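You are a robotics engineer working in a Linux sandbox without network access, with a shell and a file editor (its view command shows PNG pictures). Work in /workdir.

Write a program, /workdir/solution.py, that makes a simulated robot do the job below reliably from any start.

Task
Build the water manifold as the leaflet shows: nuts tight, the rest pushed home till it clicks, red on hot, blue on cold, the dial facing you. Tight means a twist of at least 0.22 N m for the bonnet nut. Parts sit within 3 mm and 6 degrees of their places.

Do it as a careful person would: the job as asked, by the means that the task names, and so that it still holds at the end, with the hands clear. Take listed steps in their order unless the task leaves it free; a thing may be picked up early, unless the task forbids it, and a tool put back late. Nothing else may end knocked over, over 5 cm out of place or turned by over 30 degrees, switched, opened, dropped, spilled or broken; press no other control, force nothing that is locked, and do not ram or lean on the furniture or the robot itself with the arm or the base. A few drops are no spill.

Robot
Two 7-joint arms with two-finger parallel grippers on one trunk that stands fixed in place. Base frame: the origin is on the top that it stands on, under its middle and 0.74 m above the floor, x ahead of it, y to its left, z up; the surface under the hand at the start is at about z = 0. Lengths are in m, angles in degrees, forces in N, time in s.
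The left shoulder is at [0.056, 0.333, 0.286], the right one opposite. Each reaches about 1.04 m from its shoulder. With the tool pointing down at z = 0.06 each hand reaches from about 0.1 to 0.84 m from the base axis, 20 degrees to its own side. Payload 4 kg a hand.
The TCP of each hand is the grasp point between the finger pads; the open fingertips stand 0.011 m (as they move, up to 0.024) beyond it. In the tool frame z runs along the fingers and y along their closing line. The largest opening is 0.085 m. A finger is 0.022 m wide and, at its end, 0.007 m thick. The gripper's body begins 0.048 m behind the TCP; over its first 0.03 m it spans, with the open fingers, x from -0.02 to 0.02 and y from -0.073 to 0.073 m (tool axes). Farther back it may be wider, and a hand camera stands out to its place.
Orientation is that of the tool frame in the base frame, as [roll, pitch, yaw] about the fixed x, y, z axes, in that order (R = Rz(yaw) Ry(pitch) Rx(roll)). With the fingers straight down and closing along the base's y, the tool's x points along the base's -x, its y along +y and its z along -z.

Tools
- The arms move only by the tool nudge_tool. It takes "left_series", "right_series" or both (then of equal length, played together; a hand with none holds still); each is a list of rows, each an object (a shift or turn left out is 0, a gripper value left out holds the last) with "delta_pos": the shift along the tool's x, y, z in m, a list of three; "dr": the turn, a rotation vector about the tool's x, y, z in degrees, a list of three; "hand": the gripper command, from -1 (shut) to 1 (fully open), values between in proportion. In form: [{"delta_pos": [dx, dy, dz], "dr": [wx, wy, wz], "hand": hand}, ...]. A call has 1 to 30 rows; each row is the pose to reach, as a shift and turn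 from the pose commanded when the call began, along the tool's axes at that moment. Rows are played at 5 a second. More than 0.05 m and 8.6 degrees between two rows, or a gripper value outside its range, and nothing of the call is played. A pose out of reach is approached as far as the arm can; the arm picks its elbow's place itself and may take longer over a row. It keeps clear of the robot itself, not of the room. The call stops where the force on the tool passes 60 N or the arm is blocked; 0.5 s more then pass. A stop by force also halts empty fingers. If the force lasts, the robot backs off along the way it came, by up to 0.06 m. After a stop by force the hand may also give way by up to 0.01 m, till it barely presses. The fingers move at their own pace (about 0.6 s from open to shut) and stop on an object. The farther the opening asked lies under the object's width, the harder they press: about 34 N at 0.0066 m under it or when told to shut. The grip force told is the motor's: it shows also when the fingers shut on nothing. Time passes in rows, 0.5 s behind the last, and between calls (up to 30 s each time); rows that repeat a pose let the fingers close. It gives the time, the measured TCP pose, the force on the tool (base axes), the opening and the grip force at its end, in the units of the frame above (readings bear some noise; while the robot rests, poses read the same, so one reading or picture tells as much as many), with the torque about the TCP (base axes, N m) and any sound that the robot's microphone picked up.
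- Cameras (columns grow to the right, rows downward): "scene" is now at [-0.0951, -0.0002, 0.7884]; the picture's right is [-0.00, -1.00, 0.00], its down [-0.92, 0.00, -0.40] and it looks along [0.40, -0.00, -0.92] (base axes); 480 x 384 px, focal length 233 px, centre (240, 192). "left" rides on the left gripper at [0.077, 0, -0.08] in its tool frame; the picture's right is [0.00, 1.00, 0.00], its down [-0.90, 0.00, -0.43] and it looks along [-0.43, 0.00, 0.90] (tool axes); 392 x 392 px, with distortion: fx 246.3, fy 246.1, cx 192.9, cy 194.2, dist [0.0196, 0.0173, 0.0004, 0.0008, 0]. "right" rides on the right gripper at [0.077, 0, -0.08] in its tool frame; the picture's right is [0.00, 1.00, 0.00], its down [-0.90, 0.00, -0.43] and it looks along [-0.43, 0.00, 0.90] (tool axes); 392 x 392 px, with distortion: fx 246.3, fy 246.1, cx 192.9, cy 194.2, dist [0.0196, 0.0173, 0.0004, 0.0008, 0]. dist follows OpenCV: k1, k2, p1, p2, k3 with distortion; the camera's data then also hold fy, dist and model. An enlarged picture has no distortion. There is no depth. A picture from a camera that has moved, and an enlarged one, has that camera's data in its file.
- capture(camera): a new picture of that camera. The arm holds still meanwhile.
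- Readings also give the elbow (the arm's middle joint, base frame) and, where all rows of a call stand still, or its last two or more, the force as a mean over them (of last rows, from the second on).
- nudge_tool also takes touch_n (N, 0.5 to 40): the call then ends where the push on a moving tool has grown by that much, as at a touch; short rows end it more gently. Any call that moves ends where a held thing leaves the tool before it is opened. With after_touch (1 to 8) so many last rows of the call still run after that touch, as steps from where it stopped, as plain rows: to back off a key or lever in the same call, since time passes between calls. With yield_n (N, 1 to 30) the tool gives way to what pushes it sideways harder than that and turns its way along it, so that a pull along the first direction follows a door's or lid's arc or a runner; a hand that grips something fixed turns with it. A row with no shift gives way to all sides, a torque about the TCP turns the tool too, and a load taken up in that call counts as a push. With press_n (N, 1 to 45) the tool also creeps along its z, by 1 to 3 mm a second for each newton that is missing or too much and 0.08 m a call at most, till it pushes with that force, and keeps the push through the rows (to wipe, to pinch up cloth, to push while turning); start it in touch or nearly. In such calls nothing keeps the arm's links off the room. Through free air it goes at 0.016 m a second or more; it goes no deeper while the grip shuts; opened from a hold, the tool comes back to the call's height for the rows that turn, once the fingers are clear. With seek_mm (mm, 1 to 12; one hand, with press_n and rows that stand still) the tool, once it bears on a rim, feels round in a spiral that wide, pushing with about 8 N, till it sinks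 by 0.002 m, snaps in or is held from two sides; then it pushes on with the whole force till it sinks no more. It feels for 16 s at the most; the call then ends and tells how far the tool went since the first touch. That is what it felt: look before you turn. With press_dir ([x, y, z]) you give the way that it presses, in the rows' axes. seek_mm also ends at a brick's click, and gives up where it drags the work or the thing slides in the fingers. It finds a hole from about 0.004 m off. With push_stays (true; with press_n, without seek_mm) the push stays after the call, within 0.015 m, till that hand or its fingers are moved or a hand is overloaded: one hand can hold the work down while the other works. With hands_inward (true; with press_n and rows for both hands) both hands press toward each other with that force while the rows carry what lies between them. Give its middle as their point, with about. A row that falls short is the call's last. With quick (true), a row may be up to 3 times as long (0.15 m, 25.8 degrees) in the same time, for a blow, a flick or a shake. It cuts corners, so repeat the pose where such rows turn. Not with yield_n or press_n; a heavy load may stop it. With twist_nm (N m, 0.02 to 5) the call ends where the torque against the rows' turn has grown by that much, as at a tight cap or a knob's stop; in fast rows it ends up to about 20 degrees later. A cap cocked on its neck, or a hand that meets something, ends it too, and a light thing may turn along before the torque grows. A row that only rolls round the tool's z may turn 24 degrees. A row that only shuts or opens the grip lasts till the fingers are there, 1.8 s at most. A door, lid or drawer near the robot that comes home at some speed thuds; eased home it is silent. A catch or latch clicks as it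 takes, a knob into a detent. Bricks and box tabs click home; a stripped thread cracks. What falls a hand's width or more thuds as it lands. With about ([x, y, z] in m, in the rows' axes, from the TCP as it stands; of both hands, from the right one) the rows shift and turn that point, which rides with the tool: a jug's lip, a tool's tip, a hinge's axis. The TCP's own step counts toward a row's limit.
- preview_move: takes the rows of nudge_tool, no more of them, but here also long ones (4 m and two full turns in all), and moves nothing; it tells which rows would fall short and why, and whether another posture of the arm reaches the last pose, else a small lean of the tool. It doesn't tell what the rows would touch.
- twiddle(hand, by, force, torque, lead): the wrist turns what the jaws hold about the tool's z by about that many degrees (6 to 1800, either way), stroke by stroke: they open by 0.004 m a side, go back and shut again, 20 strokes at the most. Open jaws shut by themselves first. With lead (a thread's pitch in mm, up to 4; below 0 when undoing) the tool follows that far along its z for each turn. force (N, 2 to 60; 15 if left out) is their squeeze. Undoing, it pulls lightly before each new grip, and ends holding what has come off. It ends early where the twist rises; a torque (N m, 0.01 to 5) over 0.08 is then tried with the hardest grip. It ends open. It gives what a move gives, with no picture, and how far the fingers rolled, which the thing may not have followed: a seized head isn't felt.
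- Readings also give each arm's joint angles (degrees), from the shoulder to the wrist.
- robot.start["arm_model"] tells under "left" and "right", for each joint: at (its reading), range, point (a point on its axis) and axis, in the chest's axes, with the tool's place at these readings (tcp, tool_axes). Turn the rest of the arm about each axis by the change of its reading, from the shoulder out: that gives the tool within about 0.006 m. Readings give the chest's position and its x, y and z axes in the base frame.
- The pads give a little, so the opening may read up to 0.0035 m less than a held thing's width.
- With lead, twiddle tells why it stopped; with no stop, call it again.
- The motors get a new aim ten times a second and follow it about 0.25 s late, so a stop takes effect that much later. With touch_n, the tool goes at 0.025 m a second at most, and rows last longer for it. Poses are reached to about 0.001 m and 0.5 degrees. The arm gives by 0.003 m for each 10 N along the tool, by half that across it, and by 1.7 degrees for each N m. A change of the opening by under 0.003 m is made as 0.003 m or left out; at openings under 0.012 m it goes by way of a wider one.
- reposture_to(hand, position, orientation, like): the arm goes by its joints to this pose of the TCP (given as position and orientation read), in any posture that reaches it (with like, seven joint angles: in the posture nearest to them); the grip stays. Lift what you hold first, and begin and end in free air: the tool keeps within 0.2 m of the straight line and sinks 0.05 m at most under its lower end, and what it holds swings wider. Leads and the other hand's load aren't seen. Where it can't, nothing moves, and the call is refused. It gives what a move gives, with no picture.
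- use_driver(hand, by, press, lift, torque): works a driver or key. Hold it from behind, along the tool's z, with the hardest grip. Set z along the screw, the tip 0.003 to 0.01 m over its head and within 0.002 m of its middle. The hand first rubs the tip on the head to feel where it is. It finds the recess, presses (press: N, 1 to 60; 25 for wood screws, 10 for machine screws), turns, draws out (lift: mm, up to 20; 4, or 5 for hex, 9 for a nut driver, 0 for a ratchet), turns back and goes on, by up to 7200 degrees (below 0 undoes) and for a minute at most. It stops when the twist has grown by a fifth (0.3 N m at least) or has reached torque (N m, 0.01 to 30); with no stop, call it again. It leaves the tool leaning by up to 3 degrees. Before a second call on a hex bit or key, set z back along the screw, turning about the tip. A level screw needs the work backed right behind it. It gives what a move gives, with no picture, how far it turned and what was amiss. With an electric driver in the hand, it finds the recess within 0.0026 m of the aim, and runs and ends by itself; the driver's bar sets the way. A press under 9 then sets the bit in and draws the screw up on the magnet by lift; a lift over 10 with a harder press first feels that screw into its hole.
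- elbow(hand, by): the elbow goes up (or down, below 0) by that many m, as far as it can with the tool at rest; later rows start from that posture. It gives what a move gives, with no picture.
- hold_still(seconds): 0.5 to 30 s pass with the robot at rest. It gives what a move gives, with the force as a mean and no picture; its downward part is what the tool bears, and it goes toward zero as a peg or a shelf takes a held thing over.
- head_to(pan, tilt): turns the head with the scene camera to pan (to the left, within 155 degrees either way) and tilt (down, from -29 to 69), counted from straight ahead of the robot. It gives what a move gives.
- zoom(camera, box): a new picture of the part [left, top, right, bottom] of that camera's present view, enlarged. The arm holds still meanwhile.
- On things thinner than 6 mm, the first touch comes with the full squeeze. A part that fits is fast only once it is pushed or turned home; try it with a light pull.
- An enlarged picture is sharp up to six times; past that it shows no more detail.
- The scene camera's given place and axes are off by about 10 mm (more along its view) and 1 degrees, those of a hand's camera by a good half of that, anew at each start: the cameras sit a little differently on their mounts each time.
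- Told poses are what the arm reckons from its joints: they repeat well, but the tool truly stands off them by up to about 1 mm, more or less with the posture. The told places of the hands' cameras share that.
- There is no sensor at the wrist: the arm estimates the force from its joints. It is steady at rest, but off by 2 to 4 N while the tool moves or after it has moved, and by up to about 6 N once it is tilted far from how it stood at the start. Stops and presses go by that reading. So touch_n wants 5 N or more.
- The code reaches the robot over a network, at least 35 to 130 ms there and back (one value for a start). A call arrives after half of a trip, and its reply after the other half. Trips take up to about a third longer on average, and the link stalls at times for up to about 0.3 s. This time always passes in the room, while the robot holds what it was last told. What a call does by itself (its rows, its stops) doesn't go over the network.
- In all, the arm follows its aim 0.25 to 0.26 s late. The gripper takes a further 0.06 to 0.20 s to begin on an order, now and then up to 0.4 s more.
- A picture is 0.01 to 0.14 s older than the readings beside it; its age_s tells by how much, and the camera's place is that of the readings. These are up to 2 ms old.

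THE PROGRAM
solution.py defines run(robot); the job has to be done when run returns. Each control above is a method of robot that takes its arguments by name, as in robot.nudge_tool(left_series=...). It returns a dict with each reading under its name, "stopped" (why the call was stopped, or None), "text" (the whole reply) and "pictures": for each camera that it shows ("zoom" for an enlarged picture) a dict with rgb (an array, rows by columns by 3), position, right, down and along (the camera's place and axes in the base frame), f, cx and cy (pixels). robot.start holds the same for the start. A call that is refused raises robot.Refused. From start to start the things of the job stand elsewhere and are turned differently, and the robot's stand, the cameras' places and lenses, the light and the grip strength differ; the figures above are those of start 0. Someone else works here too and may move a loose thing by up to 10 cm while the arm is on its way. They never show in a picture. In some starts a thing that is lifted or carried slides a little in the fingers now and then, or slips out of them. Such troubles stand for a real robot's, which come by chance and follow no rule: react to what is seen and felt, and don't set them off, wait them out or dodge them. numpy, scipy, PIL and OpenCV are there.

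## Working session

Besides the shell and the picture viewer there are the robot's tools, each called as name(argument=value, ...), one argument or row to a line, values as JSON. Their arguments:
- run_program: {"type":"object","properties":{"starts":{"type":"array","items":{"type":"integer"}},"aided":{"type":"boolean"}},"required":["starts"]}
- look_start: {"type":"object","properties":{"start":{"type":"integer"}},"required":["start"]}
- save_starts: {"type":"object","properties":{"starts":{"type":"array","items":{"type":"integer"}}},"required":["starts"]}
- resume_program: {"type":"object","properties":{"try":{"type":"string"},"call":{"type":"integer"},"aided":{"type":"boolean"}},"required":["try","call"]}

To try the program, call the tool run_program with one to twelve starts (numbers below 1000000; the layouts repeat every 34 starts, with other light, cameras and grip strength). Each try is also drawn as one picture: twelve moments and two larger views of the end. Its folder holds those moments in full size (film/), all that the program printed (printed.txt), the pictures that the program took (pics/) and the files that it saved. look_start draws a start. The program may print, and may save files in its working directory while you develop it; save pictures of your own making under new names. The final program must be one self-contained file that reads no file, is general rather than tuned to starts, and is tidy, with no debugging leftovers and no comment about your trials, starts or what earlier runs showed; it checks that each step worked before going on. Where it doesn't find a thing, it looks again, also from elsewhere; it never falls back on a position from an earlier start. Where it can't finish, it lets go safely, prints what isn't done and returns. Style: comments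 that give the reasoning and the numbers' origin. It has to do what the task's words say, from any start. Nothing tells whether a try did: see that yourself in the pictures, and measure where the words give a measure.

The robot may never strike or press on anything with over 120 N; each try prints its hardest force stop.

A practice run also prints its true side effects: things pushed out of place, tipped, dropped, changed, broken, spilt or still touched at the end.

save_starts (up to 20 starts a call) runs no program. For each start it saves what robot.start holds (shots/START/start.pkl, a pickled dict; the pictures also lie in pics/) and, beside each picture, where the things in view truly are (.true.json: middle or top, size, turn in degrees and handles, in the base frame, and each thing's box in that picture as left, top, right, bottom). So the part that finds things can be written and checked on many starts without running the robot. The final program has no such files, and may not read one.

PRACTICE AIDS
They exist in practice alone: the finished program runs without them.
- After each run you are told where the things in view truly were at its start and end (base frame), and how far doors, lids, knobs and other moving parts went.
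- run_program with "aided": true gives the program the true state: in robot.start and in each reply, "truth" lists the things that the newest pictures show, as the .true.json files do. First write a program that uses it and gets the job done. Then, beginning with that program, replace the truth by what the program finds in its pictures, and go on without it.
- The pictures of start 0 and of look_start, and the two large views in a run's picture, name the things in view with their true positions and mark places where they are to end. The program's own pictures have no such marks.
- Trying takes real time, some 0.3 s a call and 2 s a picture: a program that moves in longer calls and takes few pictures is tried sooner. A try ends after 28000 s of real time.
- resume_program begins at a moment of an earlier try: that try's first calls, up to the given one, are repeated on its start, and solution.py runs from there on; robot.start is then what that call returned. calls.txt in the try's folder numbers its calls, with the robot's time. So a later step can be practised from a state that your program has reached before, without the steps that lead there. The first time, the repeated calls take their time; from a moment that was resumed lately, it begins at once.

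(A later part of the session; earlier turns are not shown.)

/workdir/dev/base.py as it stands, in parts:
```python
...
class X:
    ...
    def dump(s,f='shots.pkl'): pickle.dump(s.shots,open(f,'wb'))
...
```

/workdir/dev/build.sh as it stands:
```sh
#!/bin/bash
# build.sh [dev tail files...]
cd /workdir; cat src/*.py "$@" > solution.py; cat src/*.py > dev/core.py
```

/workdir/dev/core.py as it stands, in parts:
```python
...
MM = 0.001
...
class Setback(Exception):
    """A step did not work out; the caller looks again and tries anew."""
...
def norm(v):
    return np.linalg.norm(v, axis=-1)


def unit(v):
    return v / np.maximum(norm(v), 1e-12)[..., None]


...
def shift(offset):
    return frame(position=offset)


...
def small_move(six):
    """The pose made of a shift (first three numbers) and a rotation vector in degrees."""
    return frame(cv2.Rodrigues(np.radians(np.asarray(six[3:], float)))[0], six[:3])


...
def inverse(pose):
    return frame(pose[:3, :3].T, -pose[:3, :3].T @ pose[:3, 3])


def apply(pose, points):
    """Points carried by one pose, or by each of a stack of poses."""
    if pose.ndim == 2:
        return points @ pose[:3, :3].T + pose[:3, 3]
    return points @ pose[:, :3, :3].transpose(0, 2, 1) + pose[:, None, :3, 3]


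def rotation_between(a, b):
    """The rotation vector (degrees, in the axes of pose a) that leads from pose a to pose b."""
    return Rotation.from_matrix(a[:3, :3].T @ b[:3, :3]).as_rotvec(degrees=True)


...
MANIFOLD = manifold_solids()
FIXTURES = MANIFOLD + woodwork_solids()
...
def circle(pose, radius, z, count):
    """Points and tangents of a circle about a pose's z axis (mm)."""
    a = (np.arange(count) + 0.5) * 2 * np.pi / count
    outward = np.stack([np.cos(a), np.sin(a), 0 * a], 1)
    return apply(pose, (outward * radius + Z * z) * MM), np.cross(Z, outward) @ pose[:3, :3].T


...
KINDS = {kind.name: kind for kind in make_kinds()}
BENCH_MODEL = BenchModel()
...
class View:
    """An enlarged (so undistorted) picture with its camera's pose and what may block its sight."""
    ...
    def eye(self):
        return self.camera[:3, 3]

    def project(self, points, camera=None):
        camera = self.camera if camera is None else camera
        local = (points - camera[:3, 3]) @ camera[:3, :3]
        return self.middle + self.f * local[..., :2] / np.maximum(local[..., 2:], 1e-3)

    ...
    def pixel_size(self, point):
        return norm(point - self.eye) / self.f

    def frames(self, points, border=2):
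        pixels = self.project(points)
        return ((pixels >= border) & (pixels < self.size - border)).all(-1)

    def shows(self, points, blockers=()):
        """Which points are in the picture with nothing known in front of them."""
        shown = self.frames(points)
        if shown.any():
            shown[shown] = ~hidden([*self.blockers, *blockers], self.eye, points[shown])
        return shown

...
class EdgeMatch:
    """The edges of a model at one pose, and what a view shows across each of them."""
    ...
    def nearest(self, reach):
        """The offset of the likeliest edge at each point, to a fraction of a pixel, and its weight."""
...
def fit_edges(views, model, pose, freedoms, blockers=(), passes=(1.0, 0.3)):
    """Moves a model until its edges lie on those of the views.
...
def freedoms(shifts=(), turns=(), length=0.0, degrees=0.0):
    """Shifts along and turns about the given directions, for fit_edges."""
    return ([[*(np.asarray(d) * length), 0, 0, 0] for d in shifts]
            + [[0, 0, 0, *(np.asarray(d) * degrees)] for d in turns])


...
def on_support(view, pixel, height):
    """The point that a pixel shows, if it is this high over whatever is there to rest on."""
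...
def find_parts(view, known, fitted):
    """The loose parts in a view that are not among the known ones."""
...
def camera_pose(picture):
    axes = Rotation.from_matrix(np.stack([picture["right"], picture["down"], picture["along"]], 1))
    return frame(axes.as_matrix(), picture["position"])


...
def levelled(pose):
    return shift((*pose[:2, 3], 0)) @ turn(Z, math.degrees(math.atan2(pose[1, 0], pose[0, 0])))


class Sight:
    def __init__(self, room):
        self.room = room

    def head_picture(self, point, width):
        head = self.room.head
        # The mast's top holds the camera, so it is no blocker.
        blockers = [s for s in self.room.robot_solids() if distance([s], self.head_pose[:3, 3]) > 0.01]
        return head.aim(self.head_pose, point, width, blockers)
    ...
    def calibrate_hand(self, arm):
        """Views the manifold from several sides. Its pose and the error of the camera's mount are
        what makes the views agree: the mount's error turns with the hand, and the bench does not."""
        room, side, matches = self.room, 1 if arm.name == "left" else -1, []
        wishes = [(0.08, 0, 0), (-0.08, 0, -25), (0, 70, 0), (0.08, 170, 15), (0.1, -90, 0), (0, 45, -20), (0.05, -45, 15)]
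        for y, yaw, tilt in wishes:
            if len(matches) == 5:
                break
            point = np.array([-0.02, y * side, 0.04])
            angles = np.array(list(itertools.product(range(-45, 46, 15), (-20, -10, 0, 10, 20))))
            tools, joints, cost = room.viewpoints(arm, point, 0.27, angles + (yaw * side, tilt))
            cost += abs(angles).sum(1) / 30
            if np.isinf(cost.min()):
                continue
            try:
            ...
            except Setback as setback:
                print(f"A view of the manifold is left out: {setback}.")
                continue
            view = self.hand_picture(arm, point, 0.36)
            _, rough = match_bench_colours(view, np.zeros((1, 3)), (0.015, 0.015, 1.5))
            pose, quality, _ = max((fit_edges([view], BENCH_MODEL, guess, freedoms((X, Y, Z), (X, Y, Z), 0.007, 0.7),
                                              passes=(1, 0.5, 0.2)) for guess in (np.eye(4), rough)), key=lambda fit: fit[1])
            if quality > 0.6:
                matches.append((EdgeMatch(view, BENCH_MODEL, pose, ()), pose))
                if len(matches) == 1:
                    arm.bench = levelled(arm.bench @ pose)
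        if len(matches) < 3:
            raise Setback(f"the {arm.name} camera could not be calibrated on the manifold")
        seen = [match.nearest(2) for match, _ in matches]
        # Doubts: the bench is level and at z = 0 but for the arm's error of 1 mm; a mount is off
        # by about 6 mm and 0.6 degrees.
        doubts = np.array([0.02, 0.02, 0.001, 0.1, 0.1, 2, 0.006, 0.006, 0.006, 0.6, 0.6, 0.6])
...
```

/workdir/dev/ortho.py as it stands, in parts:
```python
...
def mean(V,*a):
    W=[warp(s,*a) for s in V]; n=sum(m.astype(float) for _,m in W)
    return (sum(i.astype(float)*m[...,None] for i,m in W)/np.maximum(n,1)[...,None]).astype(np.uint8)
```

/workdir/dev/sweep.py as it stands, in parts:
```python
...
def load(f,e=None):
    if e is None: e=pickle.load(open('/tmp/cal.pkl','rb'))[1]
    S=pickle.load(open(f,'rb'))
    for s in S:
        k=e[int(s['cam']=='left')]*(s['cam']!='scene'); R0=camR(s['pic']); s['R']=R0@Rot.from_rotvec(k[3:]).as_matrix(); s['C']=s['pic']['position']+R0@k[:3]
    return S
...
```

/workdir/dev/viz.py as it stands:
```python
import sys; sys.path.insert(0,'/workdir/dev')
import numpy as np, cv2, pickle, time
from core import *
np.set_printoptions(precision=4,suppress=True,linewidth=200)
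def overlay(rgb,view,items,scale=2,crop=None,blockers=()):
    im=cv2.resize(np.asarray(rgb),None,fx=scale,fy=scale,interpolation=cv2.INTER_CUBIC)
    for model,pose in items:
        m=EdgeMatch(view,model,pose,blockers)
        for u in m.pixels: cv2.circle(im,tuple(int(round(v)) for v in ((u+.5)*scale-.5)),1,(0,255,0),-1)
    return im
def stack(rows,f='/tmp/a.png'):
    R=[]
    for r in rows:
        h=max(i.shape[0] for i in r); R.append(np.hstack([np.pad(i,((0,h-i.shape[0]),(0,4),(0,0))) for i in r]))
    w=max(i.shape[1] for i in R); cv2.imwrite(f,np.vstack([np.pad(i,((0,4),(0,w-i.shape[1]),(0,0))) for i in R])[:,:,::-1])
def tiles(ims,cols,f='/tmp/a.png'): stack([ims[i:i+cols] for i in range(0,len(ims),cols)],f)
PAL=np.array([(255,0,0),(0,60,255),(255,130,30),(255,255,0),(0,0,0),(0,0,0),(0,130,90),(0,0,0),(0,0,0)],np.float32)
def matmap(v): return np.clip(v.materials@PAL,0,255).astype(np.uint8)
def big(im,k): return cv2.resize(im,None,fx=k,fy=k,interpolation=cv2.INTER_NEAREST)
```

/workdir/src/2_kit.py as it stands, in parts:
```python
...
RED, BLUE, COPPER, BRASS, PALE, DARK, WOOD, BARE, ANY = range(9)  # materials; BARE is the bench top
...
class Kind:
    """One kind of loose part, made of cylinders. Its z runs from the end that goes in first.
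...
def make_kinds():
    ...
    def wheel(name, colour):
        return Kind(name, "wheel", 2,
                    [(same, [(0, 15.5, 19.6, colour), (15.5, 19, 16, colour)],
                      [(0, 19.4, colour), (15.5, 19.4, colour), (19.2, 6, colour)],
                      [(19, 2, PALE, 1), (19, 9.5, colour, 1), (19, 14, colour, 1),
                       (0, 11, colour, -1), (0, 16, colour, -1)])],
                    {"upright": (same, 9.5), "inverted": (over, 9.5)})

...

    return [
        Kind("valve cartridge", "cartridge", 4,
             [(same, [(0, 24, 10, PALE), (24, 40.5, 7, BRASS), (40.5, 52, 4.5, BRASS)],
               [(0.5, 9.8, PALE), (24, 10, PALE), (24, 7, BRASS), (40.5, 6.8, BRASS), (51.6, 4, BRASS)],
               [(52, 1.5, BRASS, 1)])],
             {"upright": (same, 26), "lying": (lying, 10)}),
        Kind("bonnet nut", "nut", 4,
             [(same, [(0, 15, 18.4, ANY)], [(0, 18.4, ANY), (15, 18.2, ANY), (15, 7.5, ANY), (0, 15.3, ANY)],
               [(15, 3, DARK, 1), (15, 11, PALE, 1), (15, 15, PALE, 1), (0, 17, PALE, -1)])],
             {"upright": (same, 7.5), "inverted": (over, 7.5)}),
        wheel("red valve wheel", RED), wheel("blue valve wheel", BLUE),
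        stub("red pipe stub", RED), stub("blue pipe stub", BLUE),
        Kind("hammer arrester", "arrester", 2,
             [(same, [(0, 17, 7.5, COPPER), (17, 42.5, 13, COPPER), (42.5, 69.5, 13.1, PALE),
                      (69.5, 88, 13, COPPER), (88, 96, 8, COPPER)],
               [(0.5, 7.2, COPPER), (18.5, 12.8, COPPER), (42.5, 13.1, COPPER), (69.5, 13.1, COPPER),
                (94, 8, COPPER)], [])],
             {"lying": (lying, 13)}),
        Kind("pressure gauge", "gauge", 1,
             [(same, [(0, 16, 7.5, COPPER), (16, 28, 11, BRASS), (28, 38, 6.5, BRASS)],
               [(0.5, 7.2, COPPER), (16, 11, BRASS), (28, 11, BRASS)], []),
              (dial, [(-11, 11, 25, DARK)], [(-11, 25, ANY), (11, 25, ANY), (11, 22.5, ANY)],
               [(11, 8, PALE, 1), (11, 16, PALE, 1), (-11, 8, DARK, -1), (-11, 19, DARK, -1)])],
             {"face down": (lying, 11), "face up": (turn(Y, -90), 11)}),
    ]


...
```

```bash
cd /workdir; python3 - <<'E'
s=open('src/6_sight.py').read()
s=s.replace("room, side, matches = self.room,","room, side, fits = self.room,").replace("if len(matches) == 5:","if len(fits) == 5:")
a=s.index("                matches.append((EdgeMatch")
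s=s[:a]+'''                fits.append((view, inverse(view.camera) @ pose, point))
                if len(fits) == 1:
                    arm.bench = levelled(arm.bench @ pose)
        if len(fits) < 3:
            raise Setback(f"the {arm.name} camera could not be calibrated on the manifold")
        arm.bench, arm.correction = reconcile(fits, arm.bench)
        for view, _, _ in fits:
            view.camera = inverse(arm.bench) @ view.told @ arm.correction
        return [view for view, _, _ in fits]


'''
s=s.replace("class Sight:",'''def reconcile(fits, bench):
    """The bench's pose and the correction of a hand camera's mount that make several views agree.
    Each fit is (view, the bench's pose as its camera sees it, the point looked at)."""
    # The bench is level and at z = 0 but for the arm's own error, and a mount is off by about 6 mm
    # and 0.6 degrees. Single views scatter by 0.4 mm and 0.12 degrees.
    doubts = np.array([0.03, 0.03, 0.0006, 0.1, 0.1, 3, 0.007, 0.007, 0.007, 0.6, 0.6, 0.6])

    def poses(amounts):
        return bench @ small_move((amounts * doubts)[:6]), small_move((amounts * doubts)[6:])

    def misfit(amounts):
        place, correction = poses(amounts)
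        errors = [(inverse(view.told @ correction @ seen) @ place, point) for view, seen, point in fits]
        return np.concatenate([amounts] + [np.append((apply(error, point) - point) / (0.4 * MM),
                                                     rotation_between(np.eye(4), error) / 0.12)
                                           for error, point in errors])

    return poses(least_squares(misfit, least_squares(misfit, np.zeros(12)).x, loss="soft_l1", f_scale=2).x)


class Sight:''')
open('src/6_sight.py','w').write(s)
E
dev/build.sh; cat > dev/recal.py <<'E'
import sys; sys.path.insert(0,"/workdir/dev")
from viz import *
for n in (0,1,2,4,5,8,10,12,14,15,16):
    D=pickle.load(open(f'data/{n}.pkl','rb'))
    for k,side in enumerate(('left','right')):
        B=D['bench'][k]; F=[]
        for d in D['views']:
            if d['cam']!=side or d['tag']!='cal': continue
            v=View(d['pic'],d['camera'],d['cast'],d['blockers']); v.told=camera_pose(d['pic'])
            p,q,_=fit_edges([v],BENCH_MODEL,np.eye(4),freedoms((X,Y,Z),(X,Y,Z),0.007,0.7))
            F.append((v,inverse(v.camera)@p,on_support(v,v.size/2,0.03)[0]))
        b,c=reconcile(F,levelled(B))
        res=[np.round((apply(inverse(v.told@c@s)@b,p)-p)*1000,1).tolist() for v,s,p in F]
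        print(n,side,b[:3,3]*1000,rotation_between(np.eye(4),b).round(2),(c[:3,3]*1000).round(1),np.abs(res).max(0))
        for d in D['views']:
            if d['cam']==side: d['camera']=inverse(b)@camera_pose(d['pic'])@c
        D['bench'][k]=b
    pickle.dump(D,open(f'data/{n}.pkl','wb'))
E
python3 dev/recal.py
cat > dev/evalfind.py <<'E'
import sys; sys.path.insert(0,"/workdir/dev")
from viz import *
import core, json, glob
from multiprocessing import Pool
def truth_of(n,D):
    T=list(D['truth'])
    for f in glob.glob(f'/workdir/shots/{n%34}/pics/*.true.json'): T+=json.load(open(f))['things']
    B=levelled(D['bench'][0]); out=[]
    for t in T:
        if t['name'] not in KINDS: continue
        c=apply(inverse(B),np.array(t['centre']))
        if not any(o[0]==t['name'] and norm(o[1]-c)<0.01 for o in out): out.append((t['name'],c,t))
    return out
def one(n):
    cv2.setNumThreads(1)
    D=pickle.load(open(f'/workdir/data/{n}.pkl','rb')); T=truth_of(n,D); rec=[]
    for i,d in enumerate(D['views']):
        bl=d['blockers']
        v=View(d['pic'],d['camera'],d['cast'],bl); t=time.time(); F=find_parts(v,[],[]); t=time.time()-t
        used=set()
        for p in F:
            k=[j for j,o in enumerate(T) if o[0]==p.kind.name and norm((o[1]-p.centre)[:2])<0.016]
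            used|=set(k); rec.append(dict(n=n,i=i,tag=d['tag'],what='hit' if k else 'false',name=p.kind.name,rest=p.rest,score=p.score,pose=p.pose,c=p.centre,err=(p.centre-T[k[0]][1]) if k else None,t=t))
        for j,o in enumerate(T):
            if j in used: continue
            pts=o[1]+np.array([(0,0,.005),(.02,0,0),(-.02,0,0),(0,.02,0),(0,-.02,0)])
            if v.shows(pts,MANIFOLD).all() and v.frames(pts,25).all(): rec.append(dict(n=n,i=i,tag=d['tag'],what='miss',name=o[0],c=o[1],t=t,score=0))
    return rec
if __name__=='__main__':
    N=[int(a) for a in sys.argv[1:]] or [int(f.split('/')[-1][:-4]) for f in glob.glob('/workdir/data/*.pkl')]
    with Pool(2) as P: R=sum(P.map(one,N),[])
    pickle.dump(R,open('/tmp/rec.pkl','wb'))
    for tag in ('survey','cal','close'):
        print(tag,'time',np.mean([r['t'] for r in R if r['tag']==tag]).round(2))
        for name in KINDS:
            Q=[r for r in R if r['tag']==tag and r['name']==name]; H=[r for r in Q if r['what']=='hit']
            e=np.array([r['err'] for r in H]).reshape(-1,3)*1000
            print(f'  {name:17s} hit {len(H):3d} miss {sum(r["what"]=="miss" for r in Q):3d}','score',np.percentile([r['score'] for r in H] or [0],(5,50)).round(2),'err',np.percentile(norm(e[:,:2]) if len(e) else [0],(50,90,100)).round(1),'false',sorted([round(r['score'],2) for r in Q if r['what']=='false'])[::-1][:8])
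E
time python3 dev/evalfind.py
```

```text
0 left [375.0899  44.7794  -0.082 ] [-0.06  0.02  0.05] [-7.9 -2.8  2.6] [0.2 0.1 0.5]
0 right [374.636   45.2802  -0.2011] [-0.05  0.02  0.06] [ 5.9  2.5 -0.4] [0.3 0.1 0.4]
1 left [ 324.9588 -104.6751   -0.242 ] [ 0.   -0.02  0.12] [-3.6 -6.4 -5.8] [0.4 0.2 1. ]
1 right [ 324.4617 -104.9846   -0.0296] [ 0.02 -0.09  0.14] [ 1.5  1.8 -6.6] [0.1 0.2 0.3]
2 left [ 374.7171 -154.5805    0.022 ] [-0.   -0.02  0.03] [ 1.7 -5.  -5.5] [0.3 0.3 0.1]
2 right [ 375.1224 -153.5207   -0.0187] [ 0.05 -0.1   0.18] [ 2.  -3.7 -1.4] [0.1 0.3 0.3]
4 left [ 374.9148 -127.6808    0.2049] [-0.05 -0.06 45.02] [ 6.6 -7.7  5.3] [0.2 0.2 0.2]
4 right [ 374.6601 -127.2873    0.0066] [-0.01 -0.07 44.9 ] [-0.5 -1.6  5.1] [0.2 0.3 0.3]
5 left [374.9909  45.4772   0.2116] [ 0.01 -0.01  0.07] [-7.3 -5.6  9.2] [0.2 0.3 0.2]
5 right [374.7463  45.172   -0.1365] [-0.   -0.01  0.04] [4.8 1.6 3.8] [0.4 0.1 1.3]
8 left [375.3473  45.765   -0.1288] [-0.02 -0.07  0.09] [ 0.1 -3.  -7.3] [0.2 0.3 0.7]
8 right [374.6192  45.1098  -0.2036] [-0.02 -0.07 -0.07] [-2.5  1.6 -0.6] [0.3 0.3 0.5]
10 left [374.6794 -55.5794   0.0464] [ 0.05 -0.02 -0.13] [-4.4 -5.4  0.7] [0.2 0.3 0.2]
10 right [374.3333 -54.6463  -0.2403] [ 0.05 -0.02  0.14] [-2.3  4.1  6.9] [0.6 0.4 1.2]
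12 left [375.2047 145.0316   0.0914] [-0.05 -0.03  0.07] [-0.2  1.2  1.3] [0.3 0.5 0.6]
12 right [374.9989 145.0738  -0.1375] [ 0.02 -0.11 -0.09] [ 3.5  8.2 -3.9] [0.1 0.3 0.9]
14 left [ 375.3522 -104.7994    0.1185] [ 0.   -0.04 -0.01] [ 5.2  2.7 -0.8] [0.3 0.4 0.4]
14 right [ 374.7287 -104.2975   -0.179 ] [ 0.02 -0.04  0.13] [ 2.4 -0.4  0.7] [0.4 0.2 1.1]
15 left [ 374.4286 -153.4902    0.2586] [0.01 0.12 0.34] [-2.8  2.1 -5.6] [0.5 0.4 0.4]
15 right [ 375.3268 -154.4564    0.1204] [ 0.06 -0.03  0.18] [ 1.5 -5.5  6.2] [0.3 0.3 0.5]
16 left [375.8576 145.2671   0.0952] [ 0.01 -0.09  0.05] [ 1.3  2.8 -1.1] [0.4 0.3 0.9]
16 right [375.521  145.3077  -0.0931] [ 0.01 -0.12 -0.04] [ 4.3  4.2 15.8] [0.2 0.3 0.9]
survey time 1.95
  valve cartridge   hit  37 miss   3 score [0.7  0.88] err [ 0.8  7.5 14.7] false [0.95]
  bonnet nut        hit  52 miss   4 score [0.73 0.94] err [1.  1.9 4.9] false [0.77, 0.76, 0.73, 0.72, 0.72, 0.7, 0.69, 0.68]
  red valve wheel   hit  26 miss   0 score [0.94 0.96] err [2.1 3.1 4. ] false []
  blue valve wheel  hit  18 miss   0 score [0.93 0.94] err [2.4 4.7 4.7] false [0.88, 0.87, 0.85, 0.85, 0.85, 0.84, 0.84, 0.84]
  red pipe stub     hit  59 miss   0 score [0.94 0.96] err [0.7 1.5 2. ] false []
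  blue pipe stub    hit  39 miss   0 score [0.89 0.92] err [ 0.9  1.3 12. ] false []
  hammer arrester   hit  15 miss   1 score [0.72 0.88] err [ 1.3 10.7 15.3] false [0.91, 0.9, 0.9, 0.9, 0.9, 0.9, 0.9, 0.9]
  pressure gauge    hit   1 miss   0 score [0.84 0.84] err [0.7 0.7 0.7] false [0.87, 0.86, 0.85, 0.85, 0.85, 0.84, 0.84, 0.83]
cal time 1.36
  valve cartridge   hit  80 miss  15 score [0.7 0.8] err [0.8 2.6 8. ] false [0.88, 0.88, 0.87, 0.84, 0.83, 0.82, 0.76, 0.76]
  bonnet nut        hit 119 miss   6 score [0.79 0.94] err [1.2 2.1 9.7] false [0.99, 0.75, 0.74, 0.73, 0.72, 0.72, 0.71, 0.69]
  red valve wheel   hit  45 miss   1 score [0.88 0.94] err [1.4 3.2 3.9] false [0.86, 0.84, 0.8, 0.61, 0.6]
  blue valve wheel  hit  20 miss   0 score [0.85 0.93] err [1.2 1.9 3.5] false [0.83, 0.83, 0.81, 0.81, 0.8, 0.79, 0.78, 0.75]
  red pipe stub     hit  82 miss   1 score [0.88 0.93] err [ 1.2  2.1 13.4] false [0.91, 0.91, 0.91, 0.91, 0.9, 0.9, 0.89, 0.89]
  blue pipe stub    hit  13 miss   0 score [0.86 0.94] err [ 1.2  8.8 11.8] false [0.92, 0.87, 0.87, 0.86, 0.86, 0.85, 0.84, 0.83]
  hammer arrester   hit  17 miss   1 score [0.77 0.86] err [ 0.9  1.9 15. ] false [0.91, 0.9, 0.89, 0.88, 0.88, 0.86, 0.86, 0.85]
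  pressure gauge    hit   0 miss   0 score [0. 0.] err [0. 0. 0.] false [0.85, 0.84, 0.83, 0.82, 0.81, 0.8, 0.8, 0.78]
close time 1.08
  valve cartridge   hit  43 miss  15 score [0.64 0.74] err [ 1.1 14.5 15.5] false [0.94, 0.94, 0.94, 0.94, 0.92, 0.92, 0.88, 0.86]
  bonnet nut        hit  62 miss   6 score [0.65 0.87] err [1.2 3.2 5.4] false [0.67, 0.66, 0.64, 0.64, 0.64, 0.64, 0.64, 0.62]
  red valve wheel   hit  33 miss   0 score [0.79 0.91] err [ 1.3  4.2 12.9] false [0.77, 0.74, 0.72, 0.71, 0.66, 0.63]
  blue valve wheel  hit  35 miss   3 score [0.76 0.89] err [1.3 4.7 6.2] false [0.82, 0.68]
  red pipe stub     hit  36 miss   2 score [0.77 0.91] err [ 1.3  9.1 13.3] false [0.81, 0.63, 0.63]
  blue pipe stub    hit  40 miss   2 score [0.72 0.86] err [ 1.6  7.8 13.2] false [0.89, 0.85, 0.85, 0.6]
  hammer arrester   hit  17 miss   4 score [0.73 0.83] err [1.2 2.5 2.6] false [0.93, 0.86, 0.85, 0.85, 0.85, 0.82, 0.82, 0.82]
  pressure gauge    hit   0 miss   1 score [0. 0.] err [0. 0. 0.] false [0.81, 0.79, 0.78, 0.74]
real	2m37.589s
user	5m6.675s
sys	0m1.544s
```

```bash
cd /workdir; cat > dev/showrec.py <<'E'
import sys; sys.path.insert(0,"/workdir/dev")
from viz import *
R=pickle.load(open('/tmp/rec.pkl','rb')); D={}
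def real(r): return sum(1 for o in R if o['what']=='false' and o['n']==r['n'] and o['name']==r['name'] and o['score']>0.78 and norm(o['c']-r['c'])<0.006)>=2 and r['name'] in('pressure gauge','hammer arrester','blue valve wheel')
Q=[r for r in R if eval(sys.argv[1])]; Q.sort(key=lambda r:-r['score']); print(len(Q))
N=int(sys.argv[2]) if len(sys.argv)>2 else 60; S=int(sys.argv[3]) if len(sys.argv)>3 else 150
if len(Q)>N: Q=[Q[int(i)] for i in np.linspace(0,len(Q)-1,N)]
ims=[]
for r in Q:
    if r['n'] not in D: D[r['n']]=pickle.load(open(f"/workdir/data/{r['n']}.pkl",'rb'))
    d=D[r['n']]['views'][r['i']]; v=View(d['pic'],d['camera'],d['cast'],d['blockers'])
    u=v.project(r['c']); w=(KINDS[r['name']].radius+0.018)/v.pixel_size(r['c']); k=S/2/w
    A=np.array([[k,0,S/2-k*u[0]],[0,k,S/2-k*u[1]]]); im=cv2.warpAffine(d['pic']['rgb'],A,(S,S),flags=cv2.INTER_CUBIC)
    if 'pose' in r:
        for p in EdgeMatch(v,KINDS[r['name']],r['pose'],FIXTURES).pixels: x,y=np.rint(A@[*p,1]).astype(int); im[y:y+1,x:x+1]=(0,255,0)
    cv2.putText(im,f"{r['n']}/{r['i']} {r['name'].split()[-1][:4]} {r.get('rest','')[:6]} {r['score']:.2f}",(1,10),0,0.36,(255,255,0)); ims.append(im)
tiles(ims,1540//(S+4))
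E
python3 dev/showrec.py "r['what']=='false' and not real(r)" 70
```

```text
215
```

View /tmp/a.png

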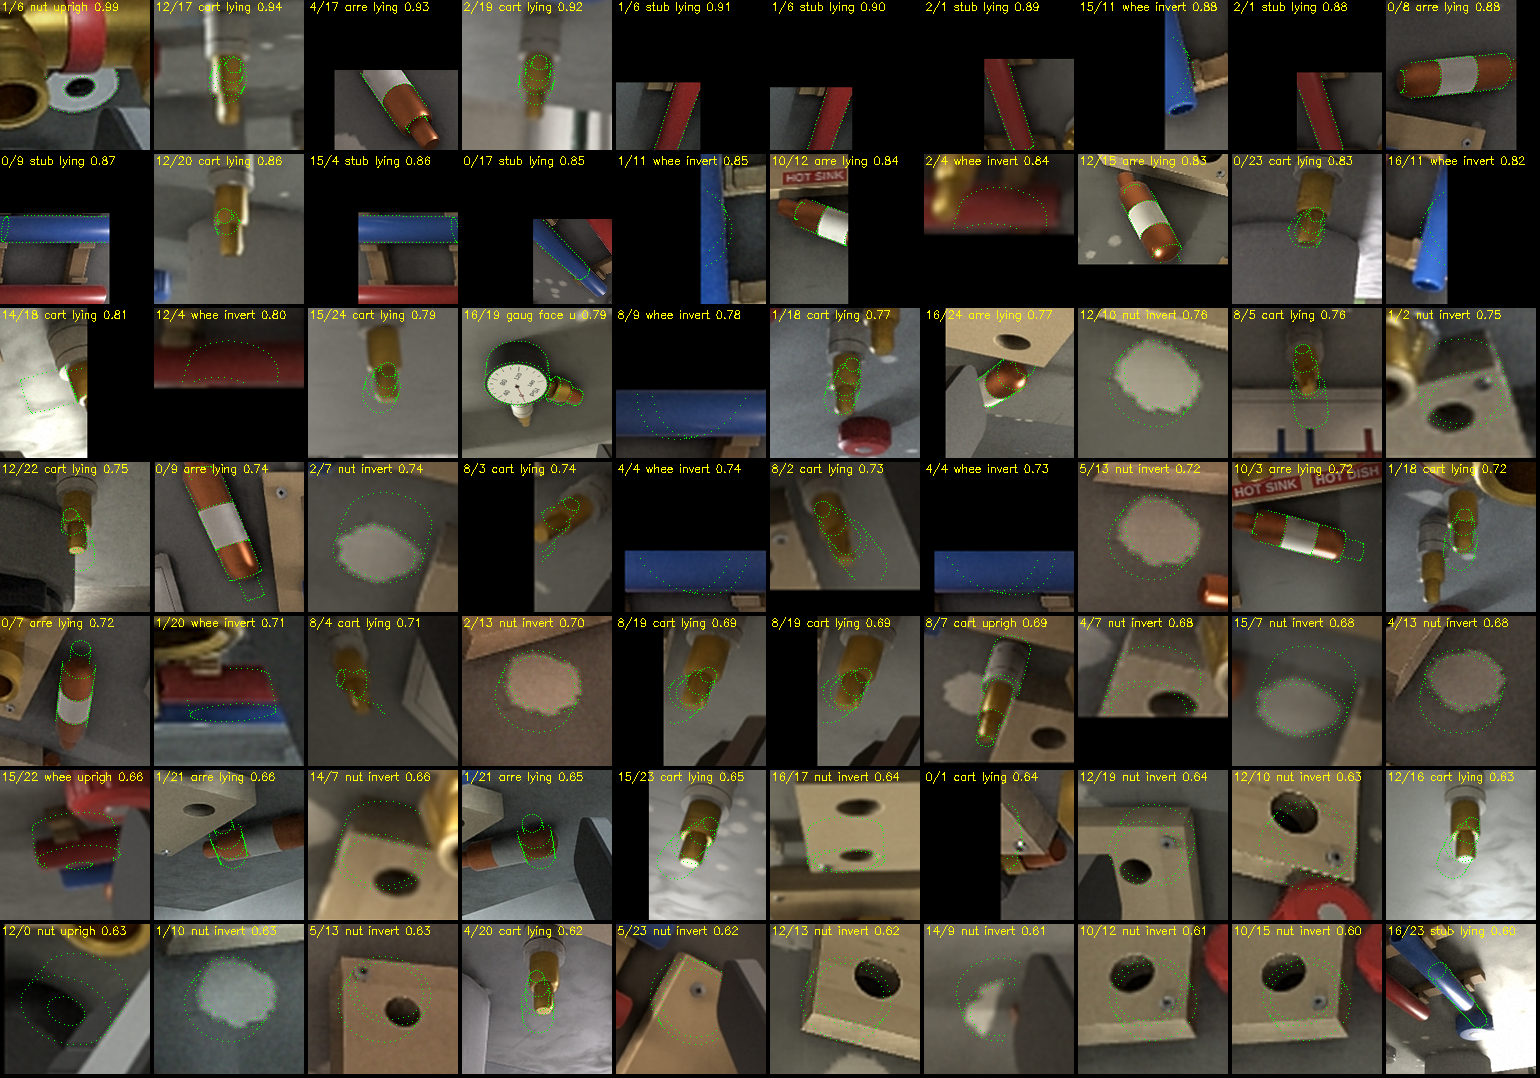

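```bash
cd /workdir; cat > /tmp/t.py <<'E'
import sys; sys.path.insert(0,"/workdir/dev")
from viz import *
R=pickle.load(open('/tmp/rec.pkl','rb')); D={}; S=300; ims=[]
for name,cnt in (('valve cartridge',5),('bonnet nut',3),('red valve wheel',3),('red pipe stub',1),('hammer arrester',4),('pressure gauge',4)):
    Q=[]
    for r in R:
        if r['name']!=name or 'pose' not in r or r['tag']=='survey' or r['score']<0.74 or (r['what']=='false' and 'gauge' not in name): continue
        if r['n'] not in D: D[r['n']]=pickle.load(open(f"/workdir/data/{r['n']}.pkl",'rb'))
        d=D[r['n']]['views'][r['i']]; Q.append((norm(r['c']-d['camera'][:3,3])/d['pic']['f']*(0.7 if r['rest']=='lying' and 'cart' in name else 1),len(Q),r,d))
    for _,_,r,d in sorted(Q)[:cnt]:
        v=View(d['pic'],d['camera'],d['cast'],d['blockers'])
        u=v.project(r['c']); w=(KINDS[r['name']].radius+0.004)/v.pixel_size(r['c']); k=S/2/w
        A=np.array([[k,0,S/2-k*u[0]],[0,k,S/2-k*u[1]]]); im=cv2.warpAffine(d['pic']['rgb'],A,(S,S),flags=cv2.INTER_CUBIC)
        for p in EdgeMatch(v,KINDS[r['name']],r['pose'],FIXTURES).pixels: cv2.circle(im,tuple(np.rint(A@[*p,1]).astype(int)),1,(0,255,0),-1)
        cv2.putText(im,f"{r['n']}/{r['i']} {r['rest']} {r['score']:.2f}",(1,10),0,0.36,(255,255,0)); ims.append(im)
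tiles(ims,5)
E
python3 /tmp/t.py
```

```text
(no output)
```

View /tmp/a.png

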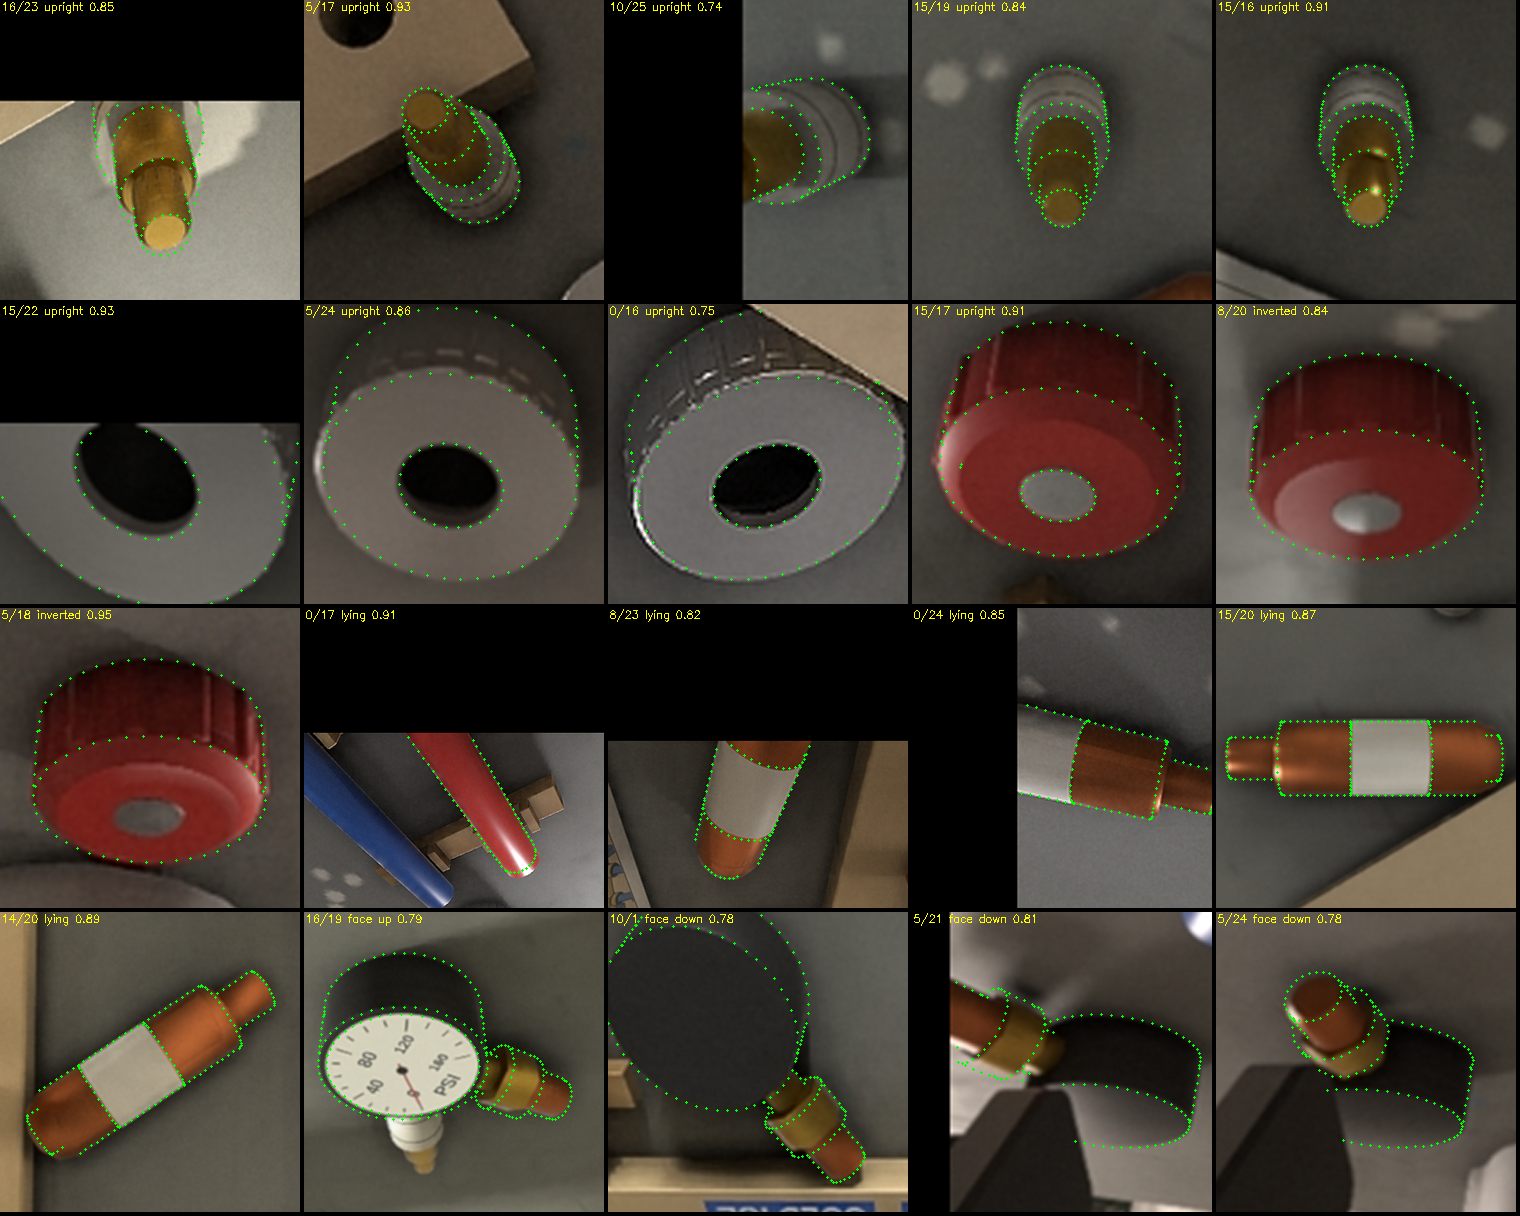

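```bash
cd /workdir; python3 - <<'E'
s=open('src/2_kit.py').read()
s=s.replace("[(0, 19.4, colour), (15.5, 19.4, colour), (19.2, 6, colour)]","[(0, 19.4, colour), (15.5, 19.2, colour), (19, 15.5, colour), (19.2, 5.7, colour)]")
s=s.replace("(15, 18.2, ANY), (15, 7.5, ANY)","(15, 17.7, ANY), (15, 7.4, ANY)")
s=s.replace("[(-11, 11, 25, DARK)], [(-11, 25, ANY), (11, 25, ANY), (11, 22.5, ANY)]","[(-11, 11, 24.3, DARK)], [(-10.5, 24.2, ANY), (10.5, 24.2, ANY), (11, 23, ANY)]")
open('src/2_kit.py','w').write(s)
E
dev/build.sh; cat > dev/refkind.py <<'E'
import sys; sys.path.insert(0,"/workdir/dev")
from viz import *
R=pickle.load(open('/tmp/rec.pkl','rb')); D={n:pickle.load(open(f"/workdir/data/{n}.pkl",'rb')) for n in {r['n'] for r in R}}
VV={}
def view(n,i):
    if (n,i) not in VV: d=D[n]['views'][i]; VV[n,i]=View(d['pic'],d['camera'],d['cast'],d['blockers'])
    return VV[n,i]
for name in sys.argv[1:]:
    kind=KINDS[name]; groups=[]
    for r in sorted(R,key=lambda r:(r['tag']!='survey',-r['score'])):
        if r['name']==name and r['tag']=='survey' and r['score']>0.78 and not any(g['n']==r['n'] and norm(g['c']-r['c'])<0.03 for g in groups):
            if 'wheel' in name or 'nut' in name: r=dict(r,pose=shift((*r['c'][:2],0))@kind.rests['upright'])
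            elif 'cart' in name and r['rest']!='upright': continue
            groups.append(r)
    G=[]
    for g in groups:
        pts=apply(g['pose'],kind.hull)
        vs=[view(g['n'],i) for i,d in enumerate(D[g['n']]['views']) if d['tag']!='survey']
        vs=[v for v in vs if v.shows(pts+Z*0.003,MANIFOLD).mean()>0.9 and v.pixel_size(g['c'])<0.0011 and unit(v.eye-g['c'])[2]>0.55]
        if len(vs)>=1 and (len(vs)>=2 or 'gauge' in name or 'arr' in name): G.append([g['pose'],vs])
    bodies=[(p,[list(c) for c in cy],[list(r) for r in ri],f) for p,cy,ri,f in kind.bodies]
    for it in range(4):
        kind=Kind(name,kind.family,1,bodies,{})
        for g in G:
            up=abs(g[0][2,2])>0.9
            g[0],q,_=fit_edges(g[1],kind,g[0],freedoms((X,Y),() if up else (Z,),0.002 if it==0 else 0.0006,2),FIXTURES); g[2:]=[q]
        rep=[]
        for bi,(bp,cy,ri,_) in enumerate(bodies):
            for isring,e in [(1,r) for r in ri]+[(0,c) for c in cy]:
                J=[];O=[];W=[]
                for pose,vs,q in G:
                    if q<0.55: continue
                    for v in vs:
                        m=EdgeMatch(v,kind,pose,FIXTURES)
                        if len(m.points)<8: continue
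                        L=apply(inverse(bp),m.points)/MM; rr=np.hypot(L[:,0],L[:,1])
                        k=(abs(L[:,2]-e[0])<1e-3)&(abs(rr-e[1])<1e-3) if isring else (abs(rr-e[2])<1e-3)&(L[:,2]>e[0]+1.001)&(L[:,2]<e[1]-1.001)
                        if not k.any(): continue
                        o,w=m.nearest(2); out=unit(L*(1,1,0))@bp[:3,:3].T
                        d=[((v.project(apply(pose,m.points+u*1e-4))-m.pixels)*m.normals).sum(1)*10 for u in (bp[:3,2]*isring,out)]
                        J.append(np.stack(d,1)[k]);O.append(o[k]);W.append(w[k])
                if not J: continue
                J=np.vstack(J);O,W=map(np.concatenate,(O,W)); x=np.zeros(2)
                for _ in range(6):
                    t=W**2/(1+((O-J@x)/0.6)**2); x=np.linalg.solve(J.T*t@J+5*np.eye(2),J.T@(t*O))
                rep.append((e,isring,x,len(O),W.mean(),np.median(abs(O-J@x))))
        for e,isring,x,*_ in rep:
            if isring: e[0]+=x[0]; e[1]+=x[1]
            else: e[2]+=x[1]
    print(name,len(G),np.mean([g[2] for g in G]).round(2))
    for e,isring,x,n,w,res in rep: print('   ','ring' if isring else 'cyl ',np.round(e,2),'last',x.round(2),n,'w',w.round(2),'res',res.round(2))
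E
python3 dev/refkind.py "valve cartridge" "bonnet nut" "red valve wheel" > /tmp/o1 & python3 dev/refkind.py "blue valve wheel" "red pipe stub" "hammer arrester" "pressure gauge" >/tmp/o2; wait; cat /tmp/o1 /tmp/o2
```

```text
valve cartridge 5 0.86
    ring [ 0.79 10.1   4.  ] last [0.01 0.01] 366 w 0.84 res 0.24
    ring [24.1  10.03  4.  ] last [-0. -0.] 548 w 0.73 res 0.57
    ring [23.58  6.28  3.  ] last [-0.05 -0.01] 318 w 0.9 res 0.33
    ring [39.86  6.1   3.  ] last [ 0. -0.] 392 w 0.84 res 0.49
    cyl  [ 0.   24.   10.22  4.  ] last [0. 0.] 414 w 0.88 res 0.31
    cyl  [24.   40.5   6.41  3.  ] last [ 0. -0.] 276 w 0.9 res 0.41
    cyl  [40.5  52.    4.57  3.  ] last [0. 0.] 184 w 0.83 res 0.69
bonnet nut 16 0.9
    ring [-0.31 18.49  8.  ] last [-0.03  0.01] 236 w 0.58 res 0.51
    ring [14.32 19.23  8.  ] last [-0.02  0.01] 2676 w 0.91 res 0.26
    cyl  [ 0.   15.   19.12  8.  ] last [0. 0.] 648 w 0.93 res 0.3
red valve wheel 4 0.8
    ring [14.6  20.03  0.  ] last [-0.09  0.03] 759 w 0.83 res 0.54
    ring [20.05 15.95  0.  ] last [0.22 0.02] 738 w 0.6 res 0.79
    ring [18.82  6.19  0.  ] last [-0.01 -0.  ] 437 w 0.94 res 0.24
    cyl  [ 0.   15.5  20.19  0.  ] last [0. 0.] 204 w 0.87 res 0.29
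    cyl  [15.5 19.  15.8  0. ] last [0. 0.] 68 w 0.62 res 0.33
blue valve wheel 4 0.55
    ring [-0.51 19.09  1.  ] last [-0.13 -0.07] 48 w 0.83 res 0.21
    ring [15.54 20.1   1.  ] last [-0.05  0.  ] 222 w 0.85 res 0.31
    ring [18.92  6.33  1.  ] last [-0.07  0.  ] 120 w 0.94 res 0.22
    cyl  [ 0.   15.5  19.82  1.  ] last [0. 0.] 60 w 0.87 res 0.61
    cyl  [15.5  19.   16.29  1.  ] last [0.   0.03] 20 w 0.39 res 1.39
red pipe stub 8 0.93
    ring [-0.27  6.62  0.  ] last [-0.06 -0.1 ] 134 w 0.88 res 0.4
    ring [100.21   5.71   0.  ] last [ 0.03 -0.1 ] 231 w 0.93 res 0.29
    cyl  [  0.   100.     8.07   0.  ] last [0. 0.] 1422 w 0.91 res 0.48
hammer arrester 11 0.83
    ring [17.28 10.97  2.  ] last [-0.08 -0.54] 265 w 0.78 res 0.49
    ring [42.84 12.63  2.  ] last [ 0.06 -0.06] 308 w 0.8 res 0.33
    ring [69.64 11.83  2.  ] last [ 0.05 -0.17] 189 w 0.89 res 0.25
    cyl  [ 0.   17.    7.25  2.  ] last [0.   0.01] 218 w 0.88 res 0.54
    cyl  [17.   42.5  12.63  2.  ] last [0. 0.] 398 w 0.78 res 0.6
    cyl  [42.5  69.5  13.35  4.  ] last [ 0. -0.] 400 w 0.96 res 0.32
    cyl  [69.5  88.   12.56  2.  ] last [0. 0.] 270 w 0.71 res 0.46
    cyl  [88.   96.    8.93  2.  ] last [0.   0.31] 79 w 0.51 res 1.36
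pressure gauge 2 0.8
    ring [0.08 6.33 2.  ] last [-0.  -0.1] 83 w 0.82 res 0.41
    ring [16.89  9.31  3.  ] last [ 0.06 -0.18] 94 w 0.66 res 0.21
    ring [29.38  9.3   3.  ] last [ 0.08 -0.08] 104 w 0.84 res 0.26
    cyl  [ 0.   16.    7.38  2.  ] last [0. 0.] 60 w 0.92 res 0.22
    cyl  [16.   28.    9.13  3.  ] last [ 0.   -0.15] 40 w 0.85 res 0.23
    cyl  [28.  38.   6.1  3. ] last [0. 0.] 35 w 0.9 res 0.48
    ring [-10.01  24.72   8.  ] last [-0.05  0.  ] 206 w 0.75 res 0.36
    cyl  [-11.    11.    24.84   5.  ] last [0.   0.03] 71 w 0.71 res 0.29
```

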